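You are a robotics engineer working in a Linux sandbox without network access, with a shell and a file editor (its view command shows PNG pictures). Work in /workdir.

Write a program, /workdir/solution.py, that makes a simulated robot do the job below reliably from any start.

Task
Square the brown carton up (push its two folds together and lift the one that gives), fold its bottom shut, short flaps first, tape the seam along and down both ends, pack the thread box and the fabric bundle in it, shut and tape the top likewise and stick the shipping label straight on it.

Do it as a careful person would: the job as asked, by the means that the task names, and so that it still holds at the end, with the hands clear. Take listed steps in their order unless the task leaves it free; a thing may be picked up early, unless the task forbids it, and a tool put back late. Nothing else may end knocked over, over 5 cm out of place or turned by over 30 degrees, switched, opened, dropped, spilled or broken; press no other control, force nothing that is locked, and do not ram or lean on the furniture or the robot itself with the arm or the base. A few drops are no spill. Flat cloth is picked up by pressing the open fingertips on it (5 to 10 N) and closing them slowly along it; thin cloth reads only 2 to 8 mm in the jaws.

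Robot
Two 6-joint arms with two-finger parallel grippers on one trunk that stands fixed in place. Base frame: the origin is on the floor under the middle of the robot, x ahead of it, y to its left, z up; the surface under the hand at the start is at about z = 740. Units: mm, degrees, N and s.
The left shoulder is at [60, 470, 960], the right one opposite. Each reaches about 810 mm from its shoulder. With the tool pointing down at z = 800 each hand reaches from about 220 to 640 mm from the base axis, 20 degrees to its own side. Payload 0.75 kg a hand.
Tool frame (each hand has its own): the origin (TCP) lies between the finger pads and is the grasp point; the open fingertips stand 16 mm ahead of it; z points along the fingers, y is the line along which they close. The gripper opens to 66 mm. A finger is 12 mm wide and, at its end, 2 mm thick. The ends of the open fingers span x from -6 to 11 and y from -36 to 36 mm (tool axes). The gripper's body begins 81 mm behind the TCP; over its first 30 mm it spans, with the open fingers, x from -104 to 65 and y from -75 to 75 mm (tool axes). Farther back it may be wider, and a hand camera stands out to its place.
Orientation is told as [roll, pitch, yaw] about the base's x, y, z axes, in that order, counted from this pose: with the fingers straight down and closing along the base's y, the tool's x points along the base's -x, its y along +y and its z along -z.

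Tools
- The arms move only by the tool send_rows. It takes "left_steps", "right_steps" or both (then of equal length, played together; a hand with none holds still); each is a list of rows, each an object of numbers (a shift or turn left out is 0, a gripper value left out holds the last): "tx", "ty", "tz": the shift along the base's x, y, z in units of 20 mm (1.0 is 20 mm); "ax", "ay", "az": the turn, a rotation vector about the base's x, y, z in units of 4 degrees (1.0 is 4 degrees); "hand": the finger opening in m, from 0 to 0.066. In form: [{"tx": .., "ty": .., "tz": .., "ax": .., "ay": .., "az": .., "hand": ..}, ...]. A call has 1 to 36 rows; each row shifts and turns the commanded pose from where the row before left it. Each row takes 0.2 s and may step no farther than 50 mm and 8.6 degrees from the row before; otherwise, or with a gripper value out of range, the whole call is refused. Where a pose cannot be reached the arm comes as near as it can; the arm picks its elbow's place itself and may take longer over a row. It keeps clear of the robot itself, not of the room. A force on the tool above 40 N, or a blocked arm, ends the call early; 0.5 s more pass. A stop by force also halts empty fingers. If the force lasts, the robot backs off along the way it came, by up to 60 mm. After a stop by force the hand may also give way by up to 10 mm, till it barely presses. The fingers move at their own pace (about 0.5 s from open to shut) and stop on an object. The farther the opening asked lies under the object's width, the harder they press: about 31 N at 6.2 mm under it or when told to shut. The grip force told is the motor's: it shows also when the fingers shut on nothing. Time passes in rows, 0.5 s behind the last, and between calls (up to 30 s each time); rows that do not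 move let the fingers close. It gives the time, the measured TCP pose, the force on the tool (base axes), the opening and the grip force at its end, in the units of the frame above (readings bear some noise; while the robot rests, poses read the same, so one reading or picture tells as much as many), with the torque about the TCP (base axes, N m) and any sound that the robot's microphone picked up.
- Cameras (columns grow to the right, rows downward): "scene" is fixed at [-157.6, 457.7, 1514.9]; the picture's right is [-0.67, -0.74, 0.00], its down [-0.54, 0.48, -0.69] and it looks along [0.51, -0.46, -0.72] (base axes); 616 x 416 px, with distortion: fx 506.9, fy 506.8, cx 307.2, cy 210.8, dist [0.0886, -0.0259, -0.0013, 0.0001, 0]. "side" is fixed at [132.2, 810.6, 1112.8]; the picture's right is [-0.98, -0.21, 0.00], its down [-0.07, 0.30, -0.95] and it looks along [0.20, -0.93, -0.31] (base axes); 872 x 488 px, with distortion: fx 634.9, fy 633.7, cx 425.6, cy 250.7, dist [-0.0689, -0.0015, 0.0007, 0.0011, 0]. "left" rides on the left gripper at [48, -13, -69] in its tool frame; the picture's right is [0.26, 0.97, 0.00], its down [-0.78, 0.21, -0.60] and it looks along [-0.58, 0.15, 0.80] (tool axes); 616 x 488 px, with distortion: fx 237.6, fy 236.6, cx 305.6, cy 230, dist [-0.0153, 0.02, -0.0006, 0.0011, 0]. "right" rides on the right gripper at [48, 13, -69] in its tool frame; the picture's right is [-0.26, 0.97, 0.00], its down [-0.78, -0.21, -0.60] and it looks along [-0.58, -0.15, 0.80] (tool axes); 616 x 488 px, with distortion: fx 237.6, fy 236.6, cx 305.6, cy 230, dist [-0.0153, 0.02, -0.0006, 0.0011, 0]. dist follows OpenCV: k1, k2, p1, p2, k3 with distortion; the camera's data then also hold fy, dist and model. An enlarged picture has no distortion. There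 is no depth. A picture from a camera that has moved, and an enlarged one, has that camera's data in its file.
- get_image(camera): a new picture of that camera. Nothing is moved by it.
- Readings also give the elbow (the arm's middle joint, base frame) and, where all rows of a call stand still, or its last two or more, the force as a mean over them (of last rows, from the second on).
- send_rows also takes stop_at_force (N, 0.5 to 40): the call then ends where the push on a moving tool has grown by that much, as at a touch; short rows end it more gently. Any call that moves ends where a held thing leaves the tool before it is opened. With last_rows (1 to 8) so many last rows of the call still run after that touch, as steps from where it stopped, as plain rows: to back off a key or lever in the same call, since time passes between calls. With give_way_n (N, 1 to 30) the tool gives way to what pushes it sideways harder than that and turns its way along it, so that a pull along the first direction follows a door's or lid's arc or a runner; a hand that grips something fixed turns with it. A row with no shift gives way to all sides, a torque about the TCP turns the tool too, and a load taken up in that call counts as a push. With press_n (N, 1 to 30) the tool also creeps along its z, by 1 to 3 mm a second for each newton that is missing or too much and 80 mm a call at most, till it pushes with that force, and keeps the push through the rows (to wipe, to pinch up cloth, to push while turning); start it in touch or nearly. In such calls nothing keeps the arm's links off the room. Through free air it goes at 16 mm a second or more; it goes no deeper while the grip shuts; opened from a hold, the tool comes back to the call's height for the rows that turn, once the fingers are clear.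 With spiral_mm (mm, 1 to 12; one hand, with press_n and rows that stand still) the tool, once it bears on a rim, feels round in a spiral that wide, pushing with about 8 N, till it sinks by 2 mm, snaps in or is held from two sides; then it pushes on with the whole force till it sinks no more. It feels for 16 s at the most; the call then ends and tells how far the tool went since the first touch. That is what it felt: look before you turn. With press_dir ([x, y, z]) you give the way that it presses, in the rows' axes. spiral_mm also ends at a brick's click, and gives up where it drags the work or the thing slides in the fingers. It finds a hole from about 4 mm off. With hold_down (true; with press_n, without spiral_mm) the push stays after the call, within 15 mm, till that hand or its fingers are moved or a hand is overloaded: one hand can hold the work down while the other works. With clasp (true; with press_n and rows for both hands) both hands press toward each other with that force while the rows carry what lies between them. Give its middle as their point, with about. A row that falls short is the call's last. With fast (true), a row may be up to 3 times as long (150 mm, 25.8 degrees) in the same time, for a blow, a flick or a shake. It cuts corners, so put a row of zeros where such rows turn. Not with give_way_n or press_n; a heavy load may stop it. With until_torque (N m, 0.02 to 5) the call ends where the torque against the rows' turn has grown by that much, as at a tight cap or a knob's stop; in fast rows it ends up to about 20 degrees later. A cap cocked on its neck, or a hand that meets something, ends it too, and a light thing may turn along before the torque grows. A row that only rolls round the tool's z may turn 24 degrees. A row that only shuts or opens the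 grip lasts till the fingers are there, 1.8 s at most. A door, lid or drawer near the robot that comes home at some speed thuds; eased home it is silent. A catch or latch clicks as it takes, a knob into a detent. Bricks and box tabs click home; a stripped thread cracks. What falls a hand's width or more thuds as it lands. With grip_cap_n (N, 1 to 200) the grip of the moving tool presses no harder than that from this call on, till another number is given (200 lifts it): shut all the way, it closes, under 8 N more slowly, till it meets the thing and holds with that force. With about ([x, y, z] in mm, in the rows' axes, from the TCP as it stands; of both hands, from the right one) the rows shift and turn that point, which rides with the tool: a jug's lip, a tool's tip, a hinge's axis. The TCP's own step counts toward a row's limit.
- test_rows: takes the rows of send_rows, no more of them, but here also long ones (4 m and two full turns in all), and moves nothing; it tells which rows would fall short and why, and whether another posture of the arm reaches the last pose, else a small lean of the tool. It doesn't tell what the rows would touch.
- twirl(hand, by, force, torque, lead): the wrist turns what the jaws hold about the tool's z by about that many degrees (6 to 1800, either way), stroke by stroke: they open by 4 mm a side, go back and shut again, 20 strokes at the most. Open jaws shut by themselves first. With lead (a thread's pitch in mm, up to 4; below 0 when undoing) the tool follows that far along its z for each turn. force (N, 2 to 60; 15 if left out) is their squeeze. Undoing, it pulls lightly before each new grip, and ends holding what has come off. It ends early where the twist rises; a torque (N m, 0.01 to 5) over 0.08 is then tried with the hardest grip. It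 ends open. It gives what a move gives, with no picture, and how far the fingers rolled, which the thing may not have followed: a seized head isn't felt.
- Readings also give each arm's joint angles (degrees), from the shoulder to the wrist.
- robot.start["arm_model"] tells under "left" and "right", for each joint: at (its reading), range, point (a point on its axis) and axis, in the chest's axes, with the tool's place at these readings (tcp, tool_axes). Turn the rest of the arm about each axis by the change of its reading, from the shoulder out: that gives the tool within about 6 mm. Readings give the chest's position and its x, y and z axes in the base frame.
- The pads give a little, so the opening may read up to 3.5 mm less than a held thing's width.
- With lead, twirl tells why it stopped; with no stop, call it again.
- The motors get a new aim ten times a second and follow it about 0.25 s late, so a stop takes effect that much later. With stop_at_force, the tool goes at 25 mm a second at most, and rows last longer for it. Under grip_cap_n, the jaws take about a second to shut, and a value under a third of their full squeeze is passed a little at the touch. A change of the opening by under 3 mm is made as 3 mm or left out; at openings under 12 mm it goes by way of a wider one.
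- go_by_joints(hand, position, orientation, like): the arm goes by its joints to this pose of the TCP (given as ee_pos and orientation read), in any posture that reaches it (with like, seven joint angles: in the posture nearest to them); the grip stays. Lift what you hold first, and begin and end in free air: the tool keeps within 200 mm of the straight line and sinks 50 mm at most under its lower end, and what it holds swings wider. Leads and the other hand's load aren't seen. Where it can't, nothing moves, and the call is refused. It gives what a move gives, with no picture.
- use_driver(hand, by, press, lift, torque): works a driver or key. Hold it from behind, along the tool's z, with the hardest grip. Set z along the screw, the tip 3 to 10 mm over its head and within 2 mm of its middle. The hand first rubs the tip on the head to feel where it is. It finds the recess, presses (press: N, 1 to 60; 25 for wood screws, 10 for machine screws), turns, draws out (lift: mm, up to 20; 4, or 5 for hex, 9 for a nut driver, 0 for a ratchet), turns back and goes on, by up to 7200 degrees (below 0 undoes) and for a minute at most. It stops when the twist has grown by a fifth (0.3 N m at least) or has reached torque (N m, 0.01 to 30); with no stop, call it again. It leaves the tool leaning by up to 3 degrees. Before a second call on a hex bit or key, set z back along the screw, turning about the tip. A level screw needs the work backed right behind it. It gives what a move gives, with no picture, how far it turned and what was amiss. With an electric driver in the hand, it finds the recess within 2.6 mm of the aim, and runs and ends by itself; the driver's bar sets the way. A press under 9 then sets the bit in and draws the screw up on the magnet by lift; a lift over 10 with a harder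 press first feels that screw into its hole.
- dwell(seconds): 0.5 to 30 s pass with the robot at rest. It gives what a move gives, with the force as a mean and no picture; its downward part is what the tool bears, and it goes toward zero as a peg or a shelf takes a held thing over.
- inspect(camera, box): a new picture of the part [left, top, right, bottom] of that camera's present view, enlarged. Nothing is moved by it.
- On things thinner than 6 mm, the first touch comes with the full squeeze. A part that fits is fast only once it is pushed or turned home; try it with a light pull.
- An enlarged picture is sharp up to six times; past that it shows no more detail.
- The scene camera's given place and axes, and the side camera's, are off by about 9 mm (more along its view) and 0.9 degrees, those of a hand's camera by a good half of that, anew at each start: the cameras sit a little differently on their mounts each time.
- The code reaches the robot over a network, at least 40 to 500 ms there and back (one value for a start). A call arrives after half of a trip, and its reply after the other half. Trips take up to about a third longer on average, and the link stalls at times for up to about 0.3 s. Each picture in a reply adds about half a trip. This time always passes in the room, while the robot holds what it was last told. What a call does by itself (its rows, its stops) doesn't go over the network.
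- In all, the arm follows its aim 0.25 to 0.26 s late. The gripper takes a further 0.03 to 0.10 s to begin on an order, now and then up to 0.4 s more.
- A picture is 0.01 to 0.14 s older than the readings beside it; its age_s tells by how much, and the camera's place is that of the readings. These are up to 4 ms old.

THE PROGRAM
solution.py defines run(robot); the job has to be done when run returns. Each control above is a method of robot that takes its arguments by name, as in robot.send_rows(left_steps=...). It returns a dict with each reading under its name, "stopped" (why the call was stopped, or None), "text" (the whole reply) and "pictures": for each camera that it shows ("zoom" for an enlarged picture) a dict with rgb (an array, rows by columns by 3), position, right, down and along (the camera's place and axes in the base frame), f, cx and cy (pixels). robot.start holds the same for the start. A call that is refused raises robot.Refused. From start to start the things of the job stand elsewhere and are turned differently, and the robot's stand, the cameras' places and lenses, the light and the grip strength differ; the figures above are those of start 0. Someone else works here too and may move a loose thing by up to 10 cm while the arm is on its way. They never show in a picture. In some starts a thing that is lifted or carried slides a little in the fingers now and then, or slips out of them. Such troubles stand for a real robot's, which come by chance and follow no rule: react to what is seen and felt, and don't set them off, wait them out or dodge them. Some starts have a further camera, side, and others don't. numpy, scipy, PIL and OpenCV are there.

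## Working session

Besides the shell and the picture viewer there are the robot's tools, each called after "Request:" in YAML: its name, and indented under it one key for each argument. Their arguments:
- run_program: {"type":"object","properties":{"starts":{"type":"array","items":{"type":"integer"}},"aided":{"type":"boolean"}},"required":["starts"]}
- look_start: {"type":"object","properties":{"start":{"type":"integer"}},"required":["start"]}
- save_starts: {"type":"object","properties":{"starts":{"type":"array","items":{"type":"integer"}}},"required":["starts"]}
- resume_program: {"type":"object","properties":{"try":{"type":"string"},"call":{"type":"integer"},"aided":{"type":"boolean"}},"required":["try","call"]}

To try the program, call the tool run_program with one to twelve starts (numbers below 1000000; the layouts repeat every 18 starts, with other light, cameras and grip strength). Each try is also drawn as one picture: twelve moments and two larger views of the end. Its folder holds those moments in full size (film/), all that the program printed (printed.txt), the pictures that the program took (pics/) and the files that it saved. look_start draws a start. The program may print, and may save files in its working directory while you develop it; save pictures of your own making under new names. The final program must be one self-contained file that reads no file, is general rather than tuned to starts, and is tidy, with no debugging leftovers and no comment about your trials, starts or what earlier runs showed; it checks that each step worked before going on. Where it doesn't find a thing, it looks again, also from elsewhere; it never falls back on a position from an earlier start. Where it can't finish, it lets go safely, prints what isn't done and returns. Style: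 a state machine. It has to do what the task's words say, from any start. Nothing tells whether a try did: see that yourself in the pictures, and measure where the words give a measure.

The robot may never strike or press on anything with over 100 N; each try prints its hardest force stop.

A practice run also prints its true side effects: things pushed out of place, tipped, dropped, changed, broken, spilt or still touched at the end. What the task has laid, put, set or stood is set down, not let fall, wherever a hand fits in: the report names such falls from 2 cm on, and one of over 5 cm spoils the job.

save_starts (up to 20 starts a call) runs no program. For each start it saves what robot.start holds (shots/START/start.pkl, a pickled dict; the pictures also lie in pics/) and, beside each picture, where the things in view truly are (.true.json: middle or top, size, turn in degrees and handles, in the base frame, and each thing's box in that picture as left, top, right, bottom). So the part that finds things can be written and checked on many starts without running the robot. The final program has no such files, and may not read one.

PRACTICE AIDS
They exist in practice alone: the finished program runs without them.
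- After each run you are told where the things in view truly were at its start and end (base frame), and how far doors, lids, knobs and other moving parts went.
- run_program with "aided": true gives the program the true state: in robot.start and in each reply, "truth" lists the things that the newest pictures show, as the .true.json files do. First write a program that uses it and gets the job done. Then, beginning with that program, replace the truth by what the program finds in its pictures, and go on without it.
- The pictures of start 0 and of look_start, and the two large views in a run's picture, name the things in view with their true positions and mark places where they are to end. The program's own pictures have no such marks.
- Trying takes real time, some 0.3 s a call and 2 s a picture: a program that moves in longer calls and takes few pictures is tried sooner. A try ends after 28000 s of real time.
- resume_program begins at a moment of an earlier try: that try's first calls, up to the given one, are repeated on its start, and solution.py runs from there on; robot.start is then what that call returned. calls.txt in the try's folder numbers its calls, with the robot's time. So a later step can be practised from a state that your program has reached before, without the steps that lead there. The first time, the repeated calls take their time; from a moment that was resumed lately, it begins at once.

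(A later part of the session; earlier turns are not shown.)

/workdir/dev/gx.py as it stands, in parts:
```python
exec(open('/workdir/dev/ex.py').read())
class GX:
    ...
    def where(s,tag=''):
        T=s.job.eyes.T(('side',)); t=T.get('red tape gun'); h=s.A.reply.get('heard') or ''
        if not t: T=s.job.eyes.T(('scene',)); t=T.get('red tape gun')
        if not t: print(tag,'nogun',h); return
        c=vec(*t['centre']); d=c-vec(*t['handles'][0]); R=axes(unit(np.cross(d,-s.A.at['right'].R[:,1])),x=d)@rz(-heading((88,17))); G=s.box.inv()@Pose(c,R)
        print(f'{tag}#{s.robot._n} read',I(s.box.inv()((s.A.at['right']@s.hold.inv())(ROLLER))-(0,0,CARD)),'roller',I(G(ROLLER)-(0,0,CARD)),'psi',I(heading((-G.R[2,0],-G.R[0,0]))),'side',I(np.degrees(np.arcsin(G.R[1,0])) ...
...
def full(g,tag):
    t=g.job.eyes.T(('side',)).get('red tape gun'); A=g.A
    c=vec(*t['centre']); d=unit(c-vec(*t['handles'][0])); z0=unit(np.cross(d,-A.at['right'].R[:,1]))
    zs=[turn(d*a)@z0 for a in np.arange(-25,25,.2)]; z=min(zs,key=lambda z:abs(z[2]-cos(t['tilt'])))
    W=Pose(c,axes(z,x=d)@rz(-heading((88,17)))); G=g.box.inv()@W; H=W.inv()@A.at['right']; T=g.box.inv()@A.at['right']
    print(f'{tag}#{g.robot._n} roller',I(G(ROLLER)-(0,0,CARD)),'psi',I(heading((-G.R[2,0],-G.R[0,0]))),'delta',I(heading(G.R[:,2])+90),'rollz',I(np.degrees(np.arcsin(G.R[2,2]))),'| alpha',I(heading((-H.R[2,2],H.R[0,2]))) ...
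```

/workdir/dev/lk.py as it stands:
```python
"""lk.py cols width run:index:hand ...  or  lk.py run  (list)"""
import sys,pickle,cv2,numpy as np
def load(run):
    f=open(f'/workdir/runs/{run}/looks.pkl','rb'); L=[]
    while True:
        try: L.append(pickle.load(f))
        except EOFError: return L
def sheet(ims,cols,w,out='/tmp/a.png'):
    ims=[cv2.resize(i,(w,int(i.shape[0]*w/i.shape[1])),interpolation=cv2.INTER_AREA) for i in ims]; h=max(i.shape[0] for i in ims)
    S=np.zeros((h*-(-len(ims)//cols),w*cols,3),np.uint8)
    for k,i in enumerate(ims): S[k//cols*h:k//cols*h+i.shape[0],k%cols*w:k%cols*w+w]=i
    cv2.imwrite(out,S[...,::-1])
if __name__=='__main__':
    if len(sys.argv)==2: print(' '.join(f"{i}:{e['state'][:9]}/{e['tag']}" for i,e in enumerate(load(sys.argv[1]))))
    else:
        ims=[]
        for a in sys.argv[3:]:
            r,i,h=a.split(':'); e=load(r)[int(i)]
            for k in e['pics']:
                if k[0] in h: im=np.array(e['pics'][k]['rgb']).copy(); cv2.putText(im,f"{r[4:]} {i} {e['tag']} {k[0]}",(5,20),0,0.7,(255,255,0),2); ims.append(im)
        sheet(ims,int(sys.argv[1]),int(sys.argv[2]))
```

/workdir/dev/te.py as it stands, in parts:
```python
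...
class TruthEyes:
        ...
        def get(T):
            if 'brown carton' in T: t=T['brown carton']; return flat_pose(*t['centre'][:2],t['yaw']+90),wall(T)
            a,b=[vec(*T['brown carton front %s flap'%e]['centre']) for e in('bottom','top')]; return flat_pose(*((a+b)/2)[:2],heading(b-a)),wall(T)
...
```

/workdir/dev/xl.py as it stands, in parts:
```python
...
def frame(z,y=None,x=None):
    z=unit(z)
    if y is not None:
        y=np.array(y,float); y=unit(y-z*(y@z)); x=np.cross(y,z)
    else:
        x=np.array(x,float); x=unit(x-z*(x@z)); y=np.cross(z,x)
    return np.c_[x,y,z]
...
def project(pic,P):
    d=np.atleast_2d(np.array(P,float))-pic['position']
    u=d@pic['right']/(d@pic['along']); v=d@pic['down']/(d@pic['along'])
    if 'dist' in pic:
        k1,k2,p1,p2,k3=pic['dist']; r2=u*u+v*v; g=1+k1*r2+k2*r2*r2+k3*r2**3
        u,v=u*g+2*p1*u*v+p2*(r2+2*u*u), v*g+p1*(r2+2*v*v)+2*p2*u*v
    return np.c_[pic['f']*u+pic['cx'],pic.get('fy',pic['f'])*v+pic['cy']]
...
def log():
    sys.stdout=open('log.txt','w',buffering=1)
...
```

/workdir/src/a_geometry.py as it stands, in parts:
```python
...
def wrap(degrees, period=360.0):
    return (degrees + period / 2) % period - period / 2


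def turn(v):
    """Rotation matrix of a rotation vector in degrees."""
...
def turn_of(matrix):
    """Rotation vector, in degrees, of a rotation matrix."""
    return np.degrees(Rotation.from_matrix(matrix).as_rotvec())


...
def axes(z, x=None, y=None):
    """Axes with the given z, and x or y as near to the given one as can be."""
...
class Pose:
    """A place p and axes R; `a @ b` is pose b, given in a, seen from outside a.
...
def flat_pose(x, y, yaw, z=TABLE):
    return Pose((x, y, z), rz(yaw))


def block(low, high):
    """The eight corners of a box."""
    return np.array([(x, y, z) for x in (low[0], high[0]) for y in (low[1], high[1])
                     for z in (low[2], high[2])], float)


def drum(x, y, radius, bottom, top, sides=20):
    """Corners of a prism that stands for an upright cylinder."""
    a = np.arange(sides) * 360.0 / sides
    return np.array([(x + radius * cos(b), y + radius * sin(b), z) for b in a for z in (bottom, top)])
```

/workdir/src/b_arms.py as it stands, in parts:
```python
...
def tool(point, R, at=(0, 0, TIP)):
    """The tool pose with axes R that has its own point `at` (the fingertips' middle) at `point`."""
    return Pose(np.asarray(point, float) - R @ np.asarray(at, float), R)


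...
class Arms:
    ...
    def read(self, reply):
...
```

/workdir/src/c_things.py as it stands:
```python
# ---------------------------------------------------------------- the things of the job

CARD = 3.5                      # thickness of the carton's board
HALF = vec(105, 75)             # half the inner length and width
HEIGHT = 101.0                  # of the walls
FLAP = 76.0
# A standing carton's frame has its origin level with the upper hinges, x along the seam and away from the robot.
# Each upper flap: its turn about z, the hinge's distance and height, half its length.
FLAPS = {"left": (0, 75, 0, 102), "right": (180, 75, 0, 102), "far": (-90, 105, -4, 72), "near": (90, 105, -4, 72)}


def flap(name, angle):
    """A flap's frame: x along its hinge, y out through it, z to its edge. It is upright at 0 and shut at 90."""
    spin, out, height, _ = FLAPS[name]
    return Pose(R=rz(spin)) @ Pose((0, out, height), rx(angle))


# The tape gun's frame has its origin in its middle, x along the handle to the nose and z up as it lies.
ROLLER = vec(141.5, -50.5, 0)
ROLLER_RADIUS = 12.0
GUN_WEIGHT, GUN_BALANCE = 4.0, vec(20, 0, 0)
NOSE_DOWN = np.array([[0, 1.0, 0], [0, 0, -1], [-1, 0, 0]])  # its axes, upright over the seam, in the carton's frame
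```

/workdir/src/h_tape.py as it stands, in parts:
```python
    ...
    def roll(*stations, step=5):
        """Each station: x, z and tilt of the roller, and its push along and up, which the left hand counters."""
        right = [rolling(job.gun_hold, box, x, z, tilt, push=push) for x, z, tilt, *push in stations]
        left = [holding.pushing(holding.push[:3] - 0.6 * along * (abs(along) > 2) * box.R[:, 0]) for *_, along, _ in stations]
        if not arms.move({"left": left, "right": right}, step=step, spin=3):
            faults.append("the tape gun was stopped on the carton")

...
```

View /tmp/a.png

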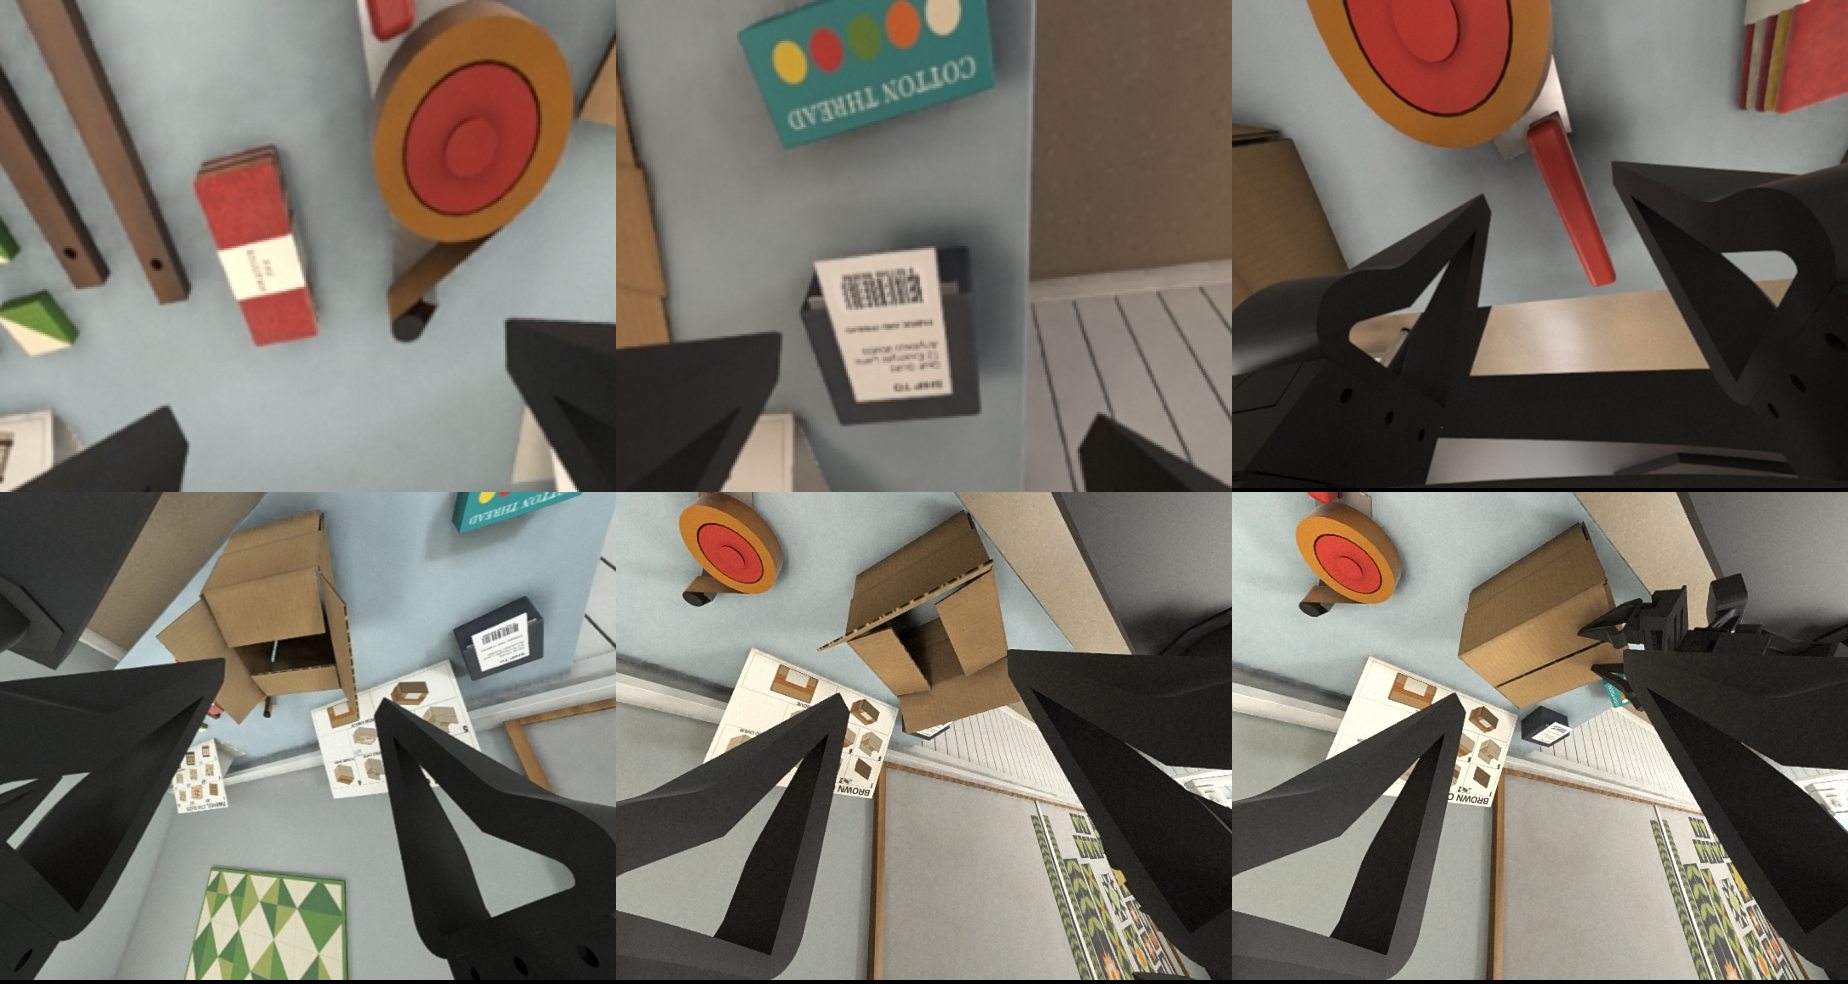

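```bash
cd /workdir; cat >> src/c_things.py <<'E'


# What a camera is to find is given as flat, convex faces: an array of faces by corners by coordinates.

def box_faces(low, high):
    return block(low, high)[[[0, 1, 3, 2], [4, 6, 7, 5], [0, 4, 5, 1], [2, 3, 7, 6], [1, 5, 7, 3]]]


def carton_faces(wall, upper, lower=0.0):
    """The standing carton with its short walls at this angle to the long ones, and its flaps at these angles."""
    slant, faces = vec(cos(wall), sin(wall), 0), []
    for (spin, _, height, half), angle in zip(FLAPS.values(), upper):
        long, side = height == 0, cos(spin) - sin(spin)
        along, out = (EX, side * EY) if long else (slant, side * vec(sin(wall), -cos(wall), 0))
        hinge = side * (HALF[1] * slant if long else HALF[0] * EX) + CARD / 2 * out
        top, bottom = hinge + height * EZ, hinge - (HEIGHT + height) * EZ
        for a, b, width in ((top + out, bottom + out, half + 5.5),
                            (top, top + FLAP * (cos(angle) * EZ - sin(angle) * out), half),
                            (bottom, bottom - FLAP * (cos(lower) * EZ + sin(lower) * out), half)):
            faces.append([a - width * along, a + width * along, b + width * along, b - width * along])
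    return np.array(faces)


def standing_faces(values, end):
    """Values: x, y, yaw, the walls' angle and the upper flaps' angles."""
    height = TABLE + HEIGHT + (FLAP - 1 if end == "bottom" else CARD / 2)
    return flat_pose(*values[:3], height)(carton_faces(values[3], values[4:], 90.0 * (end == "top")))


def tube_faces(values):
    """The carton on a long wall. Values: x and y of that wall's middle, the yaw of its bore and the walls' angle."""
    wall = values[3]
    middle = Pose((-HEIGHT / 2, -HALF[1] * cos(wall), CARD + HALF[1] * sin(wall)), axes(-EX, x=-EY))
    return (flat_pose(*values[:3]) @ middle)(carton_faces(wall, np.zeros(4)))


def tipped_faces(values):
    """The taped carton on a short wall. Values: x and y of its middle, and the yaw of its bottom."""
    mouth = Pose((-HEIGHT / 2, 0, HALF[0] + CARD), axes(-EX, x=EZ))
    return (flat_pose(*values[:3]) @ mouth)(carton_faces(90, values[3:], 90))


def gun_faces():
    """The gun's red parts: its handle and the hub of its roll."""
    handle = box_faces((-153, -27, -16), (-23, -7, 16))
    return np.vstack([handle[:, [0, 1, 2, 3] + [3] * 16], [drum(36, 9.5, 36, 24, 24)[::2]]])


THINGS = {  # colour, height of its frame, faces, the turn after which it looks the same
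    "thread box": ("teal", TABLE, box_faces((-62.5, -26, 0), (62.5, 26, 44)), 180),
    "fabric bundle": ("red", TABLE, np.vstack([box_faces((19, -27, 31), (65, 27, 38)), box_faces((-65, -27, 31), (-19, 27, 38))]), 180),
    "tape gun": ("red", TABLE + 29, gun_faces(), 360),
    "label": ("white", TABLE + 75, box_faces((-57, -38, 0), (57, 38, 0))[4:], 180)}


def finger_faces(opening, back=36.0, shape=(-4.0, 8.0, -0.15, 0.2, 0.42)):
    """Both fingers, from their tips so far back, in the tool's frame."""
    low, high, under, over, flare = shape
    tip = [(x, y, TIP) for x in (low, high) for y in (0, 2)]
    base = [(x, y, TIP - back) for x in (low + under * back, high + over * back) for y in (0, 2 + flare * back)]
    finger = (np.array(base + tip) + (0, opening / 2, 0))[[[0, 1, 5, 4], [2, 3, 7, 6], [0, 2, 6, 4], [1, 3, 7, 5]]]
    return np.vstack([finger, finger * (1, -1, 1)])
E
cat > src/d_view.py <<'E'
# ---------------------------------------------------------------- fitting faces to pictures

def ramp(values, low, high):
    return np.clip((values - low) / (high - low), 0, 1)


def sample(image, points):
    """The image's values at an array of rows by columns of points."""
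    points = points.astype(np.float32)
    return cv2.remap(image, points[..., 0], points[..., 1], cv2.INTER_LINEAR, borderMode=cv2.BORDER_REPLICATE)


def mount_of(hand):
    """Where a hand's camera is meant to sit, in the tool's frame."""
    side = SIDE[hand]
    return Pose((48, -13 * side, -69), axes((-0.58, 0.155 * side, 0.8), x=vec(0.26 * side, 0.97, 0)))


class View:
    """A hand camera's picture without its distortion, told apart by colours."""

    def __init__(self, picture, hand, opening, mount):
        self.f, self.centre = picture["f"], vec(picture["cx"], picture["cy"])
        lens = np.array([[self.f, 0, self.centre[0]], [0, self.f, self.centre[1]], [0, 0, 1]])
        given = lens * [[1, 1, 1], [1, picture.get("fy", self.f) / self.f, 1], [1, 1, 1]]
        rgb = cv2.undistort(np.array(picture["rgb"]), given, np.array(picture.get("dist", np.zeros(5)), float), None, lens)
        self.size = vec(rgb.shape[1], rgb.shape[0])
        self.tool = Pose(picture["position"], axes(picture["along"], x=vec(*picture["right"]))) @ mount_of(hand).inv()
        self.camera = self.tool @ mount
        red, green, blue = np.moveaxis(np.log(cv2.GaussianBlur(rgb.astype(np.float32), (0, 0), 0.7) + 8), 2, 0)
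        light, warmth, redness = (red + green + blue) / 3, red - blue, red - green
        grey = (np.abs(warmth) < 0.3) & (np.abs(redness) < 0.2) & (light > 4.4)
        if grey.mean() > 0.03:
            warmth, redness = warmth - np.median(warmth[grey]), redness - np.median(redness[grey])
        self.shades = np.dstack([light, warmth, redness])
        self.colours = {"brown": ramp(warmth, 0.28, 0.55) * ramp(redness, 0.85, 0.65), "red": ramp(redness, 0.55, 0.85),
                        "teal": ramp(redness, -0.2, -0.45), "white": ramp(light, 4.4, 5.3) * ramp(np.abs(warmth), 0.6, 0.4),
                        "black": ramp(light, 4.55, 4.15) * ramp(np.abs(warmth), 0.6, 0.35)}
        self.fingers = cv2.dilate(self.paint(mount.inv()(finger_faces(opening, 62))), np.ones((9, 9), np.uint8)) > 0
        self.rgb = rgb

    def project(self, points):
        """Where points of the camera's frame lie in the picture."""
        return self.centre + self.f * points[..., :2] / np.maximum(points[..., 2:], 4)

    def paint(self, faces):
        mask = np.zeros(self.size[::-1].astype(int), np.uint8)
        for face in self.project(faces):
            cv2.fillConvexPoly(mask, np.round(face * 16).astype(np.int32), 1, shift=4)
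        return mask

    def hidden(self, colour):
        """Where a thing of this colour could be behind the robot."""
        if colour == "black":
            return np.zeros(self.fingers.shape, np.float32)
        return (self.fingers | (self.colours["black"] > 0.6) & (colour != "white")).astype(np.float32)

    def depth(self, faces, points):
        """How far off the nearest of the faces is behind each of these points of the picture."""
        rays = np.column_stack([(points - self.centre) / self.f, np.ones(len(points))])
        normals = np.cross(faces[:, 1] - faces[:, 0], faces[:, 2] - faces[:, 1])
        offsets = np.sum(normals * faces[:, 0], axis=1)
        sides = np.cross(faces, np.roll(faces, -1, axis=1)) * np.sign(offsets)[:, None, None]
        slopes = normals @ rays.T
        inside = (sides @ rays.T >= 0).all(axis=1) & (slopes != 0)
        return np.where(inside, offsets[:, None] / np.where(inside, slopes, 1), np.inf).min(axis=0)

    def edges(self, faces):
        """Points on the visible edges: their shares of the corners, places, normals, and whether they are outline."""
        corners = faces.reshape(-1, 3)
        index = np.arange(len(corners)).reshape(faces.shape[:2])
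        a, b = index.ravel(), np.roll(index, -1, axis=1).ravel()
        length = np.linalg.norm(self.project(corners[a]) - self.project(corners[b]), axis=1)
        counts = np.ceil(np.minimum(length / 7, 60)).astype(int)
        a, b = np.repeat(a, counts), np.repeat(b, counts)
        share = np.concatenate([(np.arange(n) + 0.5) / max(n, 1) for n in counts])[:, None]
        spots = corners[a] + share * (corners[b] - corners[a])
        points = self.project(spots)
        normals = (self.project(spots + 1e-3 * (corners[b] - corners[a])) - points) @ [[0, -1], [1, 0]]
        normals /= np.linalg.norm(normals, axis=1, keepdims=True) + 1e-12
        here, before, behind = self.depth(faces, np.vstack([points, points + 2.5 * normals, points - 2.5 * normals])).reshape(3, -1)
        before, behind = np.isfinite(before), np.isfinite(behind)
        keep = (spots[:, 2] > 25) & (here > spots[:, 2] - 5) & (before | behind) & (np.abs(points - self.size / 2) < self.size / 2 - 9).all(axis=1)
        normals[before] *= -1
        return (a[keep], b[keep], share[keep]), points[keep], normals[keep], (before != behind)[keep]

    def steps(self, colour, points, normals, outline, reach):
        """How much like an edge the picture is at each pixel along the normals; nan where that can't be seen."""
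        spots = points[:, None] + np.arange(-reach - 2, reach + 3)[:, None] * normals[:, None]
        like, shades, hidden = (sample(image, spots) for image in (self.colours[colour], self.shades, self.hidden(colour)))

        def drop(v):
            return (v[:, :-4] + 1.5 * v[:, 1:-3] - 1.5 * v[:, 3:-1] - v[:, 4:]) / 2.5

        contrast = np.minimum(np.linalg.norm(drop(shades), axis=2), 0.7)
        steps = np.where(outline[:, None], np.minimum(drop(like) + 0.5 * contrast, 3 * drop(like)),
                         1.5 * contrast * np.maximum(like[:, :-4], like[:, 4:]))
        return np.where(hidden[:, :-4] + hidden[:, 2:-2] + hidden[:, 4:] > 0.3, np.nan, steps)

    def match(self, faces, colour):
        """How well faces in the camera's frame explain the picture: the sum of the evidence, and the outline's share that is found."""
        _, points, normals, outline = self.edges(faces)
        if not len(points):
            return 0.0, 0.0
        steps = self.steps(colour, points, normals, outline, 1).max(axis=1)
        seen = np.isfinite(steps)
        area = ((2 * self.colours[colour] - 1) * (1 - self.hidden(colour)))[self.paint(faces) > 0].sum()
        return area / 80 + np.sum(np.minimum(steps[seen], 0.7) - 0.14), np.sum(steps[seen & outline] > 0.25) / (np.sum(seen & outline) + 4)


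def fit(shape, values, spreads, views, colour, play=(2.0, 0.7), reaches=(16, 12, 8, 5, 4, 3)):
    """Moves a shape's edges onto those in the pictures.

    shape(values) gives its faces; the values may change by about their spreads, and each camera may be off by
    about the play, in mm and degrees. Returns the values and the cameras that fit best.
    """
    count = len(values)
    spreads = np.r_[spreads, np.tile(np.repeat(play, 3), len(views))]
    change = np.zeros(len(spreads))

    def result(change):
        real = change * spreads
        return values + real[:count], [view.camera @ Pose(off[:3], turn(off[3:])) for view, off in zip(views, real[count:].reshape(-1, 6))]

    for reach in reaches:
        trials = [result(c) for c in np.vstack([change, change + 1e-3 * np.eye(len(change))])]
        shapes = [shape(v) for v, _ in trials[:count + 1]]
        shapes += shapes[:1] * (len(trials) - len(shapes))
        slopes, misses, weights = [], [], []
        for k, view in enumerate(views):
            local = np.array([cameras[k].inv()(faces) for (_, cameras), faces in zip(trials, shapes)])
            (a, b, share), points, normals, outline = view.edges(local[0])
            if not len(points):
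                continue
            steps = np.nan_to_num(view.steps(colour, points, normals, outline, reach + 1))
            inner = steps[:, 1:-1]
            peaks = np.where((inner >= steps[:, :-2]) & (inner >= steps[:, 2:]), inner, 0)
            best = np.argmax(np.minimum(peaks, 0.6) * (1 - 0.6 * np.abs(np.arange(-reach, reach + 1)) / reach), axis=1)
            rows = np.arange(len(best))
            before, peak, behind = (steps[rows, best + i] for i in range(3))
            corners = local.reshape(len(local), -1, 3)
            moved = np.sum((view.project(corners[:, a] + share * (corners[:, b] - corners[:, a])) - points) * normals, axis=2)
            slopes.append(moved[1:].T / 1e-3)
            misses.append(best - reach + np.clip(0.5 * (before - behind) / np.minimum(before - 2 * peak + behind, -1e-3), -0.5, 0.5))
            weights.append(ramp(peaks[rows, best], 0.1, 0.4) * np.where(outline, 0.25, 0.1 if reach < 10 else 0.02))
        if slopes:
            slopes, misses, weights, step = np.vstack(slopes), np.concatenate(misses), np.concatenate(weights), 0 * change
            for scale in (reach, reach / 2, reach / 3, reach / 4):
                weighted = slopes.T * weights / (1 + ((misses - slopes @ step) / scale) ** 2)
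                step = np.linalg.solve(weighted @ slopes + np.eye(len(change)), weighted @ misses - change)
            change = change + step
    return result(change)


def judge(faces, views, cameras, colour):
    """The evidence for the faces in all views, and the share of their outline that is found."""
    evidence, found = np.transpose([view.match(camera.inv()(faces), colour) for view, camera in zip(views, cameras)])
    return evidence.sum(), found.mean()


def candidates(faces, views, colour, low, high, yaws, count=3):
    """The likeliest x, y and yaw, within a part of the table, of faces that are given at x, y and yaw 0."""
    middles = faces.mean(axis=1, keepdims=True)
    corners = faces[:, ::max(1, faces.shape[1] // 4)]
    inner = np.vstack([middles[:, 0], (middles + 0.75 * (corners - middles)).reshape(-1, 3)])
    hull = cv2.convexHull(faces.reshape(-1, 3)[:, :2].astype(np.float32))[:, 0]
    rim = np.vstack([hull + share * (np.roll(hull, 1, axis=0) - hull) for share in (0, 0.33, 0.67)])
    rim = rim + 16 * (rim - hull.mean(axis=0)) / np.linalg.norm(rim - hull.mean(axis=0), axis=1, keepdims=True)
    outer = np.column_stack([rim, np.full(len(rim), faces[..., 2].min())])
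    places = np.array([(x, y, 0) for x in np.arange(low[0], high[0], 10) for y in np.arange(low[1], high[1], 10)])
    scores = np.zeros((len(yaws), len(places)))
    for view in views:
        hidden = view.hidden(colour)
        like = np.pad(view.colours[colour] * (1 - hidden) + 0.35 * hidden, 1, constant_values=0.35)
        for score, yaw in zip(scores, yaws):
            seen = sample(like, 1 + view.project(view.camera.inv()(places[:, None] + np.vstack([inner, outer]) @ rz(yaw).T)))
            score += seen[:, :len(inner)].mean(axis=1) - seen[:, len(inner):].mean(axis=1)
    found = []
    for _ in range(count):
        k, i = np.unravel_index(scores.argmax(), scores.shape)
        found.append(vec(*places[i, :2], yaws[k]))
        scores[np.ix_(np.abs(wrap(yaws - yaws[k])) < 25, np.linalg.norm(places - places[i], axis=1) < 40)] = -9
    return found


def vantage(target, azimuth, elevation, distance):
    """The tool pose from which a hand's camera sees the target just over the fingertips."""
    back = rz(azimuth) @ (cos(elevation), 0, sin(elevation))
    R = axes(-back, x=rz(azimuth) @ (sin(elevation), 0, -cos(elevation))) @ ry(17)
    return Pose(target + distance * back - R @ (48, 0, -69), R)
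E
cat > dev/vz.py <<'E'
"""offline vision helpers"""
exec(open('/workdir/dev/ex.py').read())
from lk import load,sheet
def draw(view,faces,camera=None,col=(0,255,0),im=None,text=''):
    im=view.rgb.copy() if im is None else im
    _,p,n,o=view.edges((camera or view.camera).inv()(faces))
    for q,k in zip(p,o): cv2.circle(im,tuple(np.round(q*16).astype(int)),14,col if k else tuple(min(255,c+110) for c in col),-1,cv2.LINE_AA,4)
    if text: cv2.putText(im,text,(5,20),0,0.6,(255,255,0),2)
    return im
def startpic(s): return pickle.load(open(f'/workdir/shots/{s}/start.pkl','rb'))
RUNS=sorted(os.path.basename(os.path.dirname(f)) for f in glob.glob('/workdir/runs/*/looks.pkl'))
E
cat > /tmp/f1.py <<'E'
exec(open('/workdir/dev/vz.py').read())
V=[(h,View(startpic(s)['pictures'][h],h,66,mount_of(h))) for s in range(18) for h in HANDS]
for r in RUNS:
    e=load(r)[0]
    V+=[(h,View(e['pics'][h],h,66,mount_of(h))) for h in HANDS if int(r.split('start')[1])>17]
pickle.dump([(h,v.__dict__) for h,v in V],open('/tmp/V.pkl','wb'))
ims=[]
for h,v in V[:6]:
    t=time.time(); sh=lambda x:v.tool(finger_faces(66,36,x))
    x,c=fit(sh,vec(-4,8,-.15,.2,.42),vec(1,1,.05,.1,.1),[v],'black',(4,.7),(20,14,10,6,4,3)); M=mount_of(h).inv()@v.tool.inv()@c[0]
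    print(h,np.round(x,2).tolist(),M.p,turn_of(M.R),judge(sh(x),[v],c,'black'),round(time.time()-t,2))
    ims.append(draw(v,sh(x),c[0],im=draw(v,sh(vec(-4,8,-.15,.2,.42)),col=(255,0,0)))[100:400,80:540])
sheet(ims,2,920)
E
python3 /tmp/f1.py
```

```text
left [-3.08, 7.19, -0.13, 0.22, 0.38] [4.5 2.9 1.2] [ 0.1 -0.4  0.1] (np.float64(247.88482666015625), np.float64(0.757396449704142)) 0.02
right [-3.46, 7.56, -0.15, 0.23, 0.36] [ 1.1  2.5 -1.1] [0.1 0.7 0.2] (np.float64(227.52622985839844), np.float64(0.7590361445783133)) 0.01
left [-3.43, 7.28, -0.13, 0.23, 0.33] [ 4.3  2.1 -5.1] [ 0.1 -0.3  0.3] (np.float64(213.0413818359375), np.float64(0.756578947368421)) 0.01
right [-3.28, 7.03, -0.15, 0.24, 0.3] [-4.5 -0.4 -4.5] [ 0.2  0.3 -0.2] (np.float64(195.40786743164062), np.float64(0.738562091503268)) 0.01
left [-3.24, 7.37, -0.14, 0.23, 0.33] [1.2 2.8 0.3] [ 0.  -0.5 -0. ] (np.float64(231.70535278320312), np.float64(0.7590361445783133)) 0.02
right [-3.51, 7.29, -0.16, 0.23, 0.34] [-2.7  2.2 -7.6] [0.1 0.2 0.7] (np.float64(194.25120544433594), np.float64(0.7549668874172185)) 0.02
```

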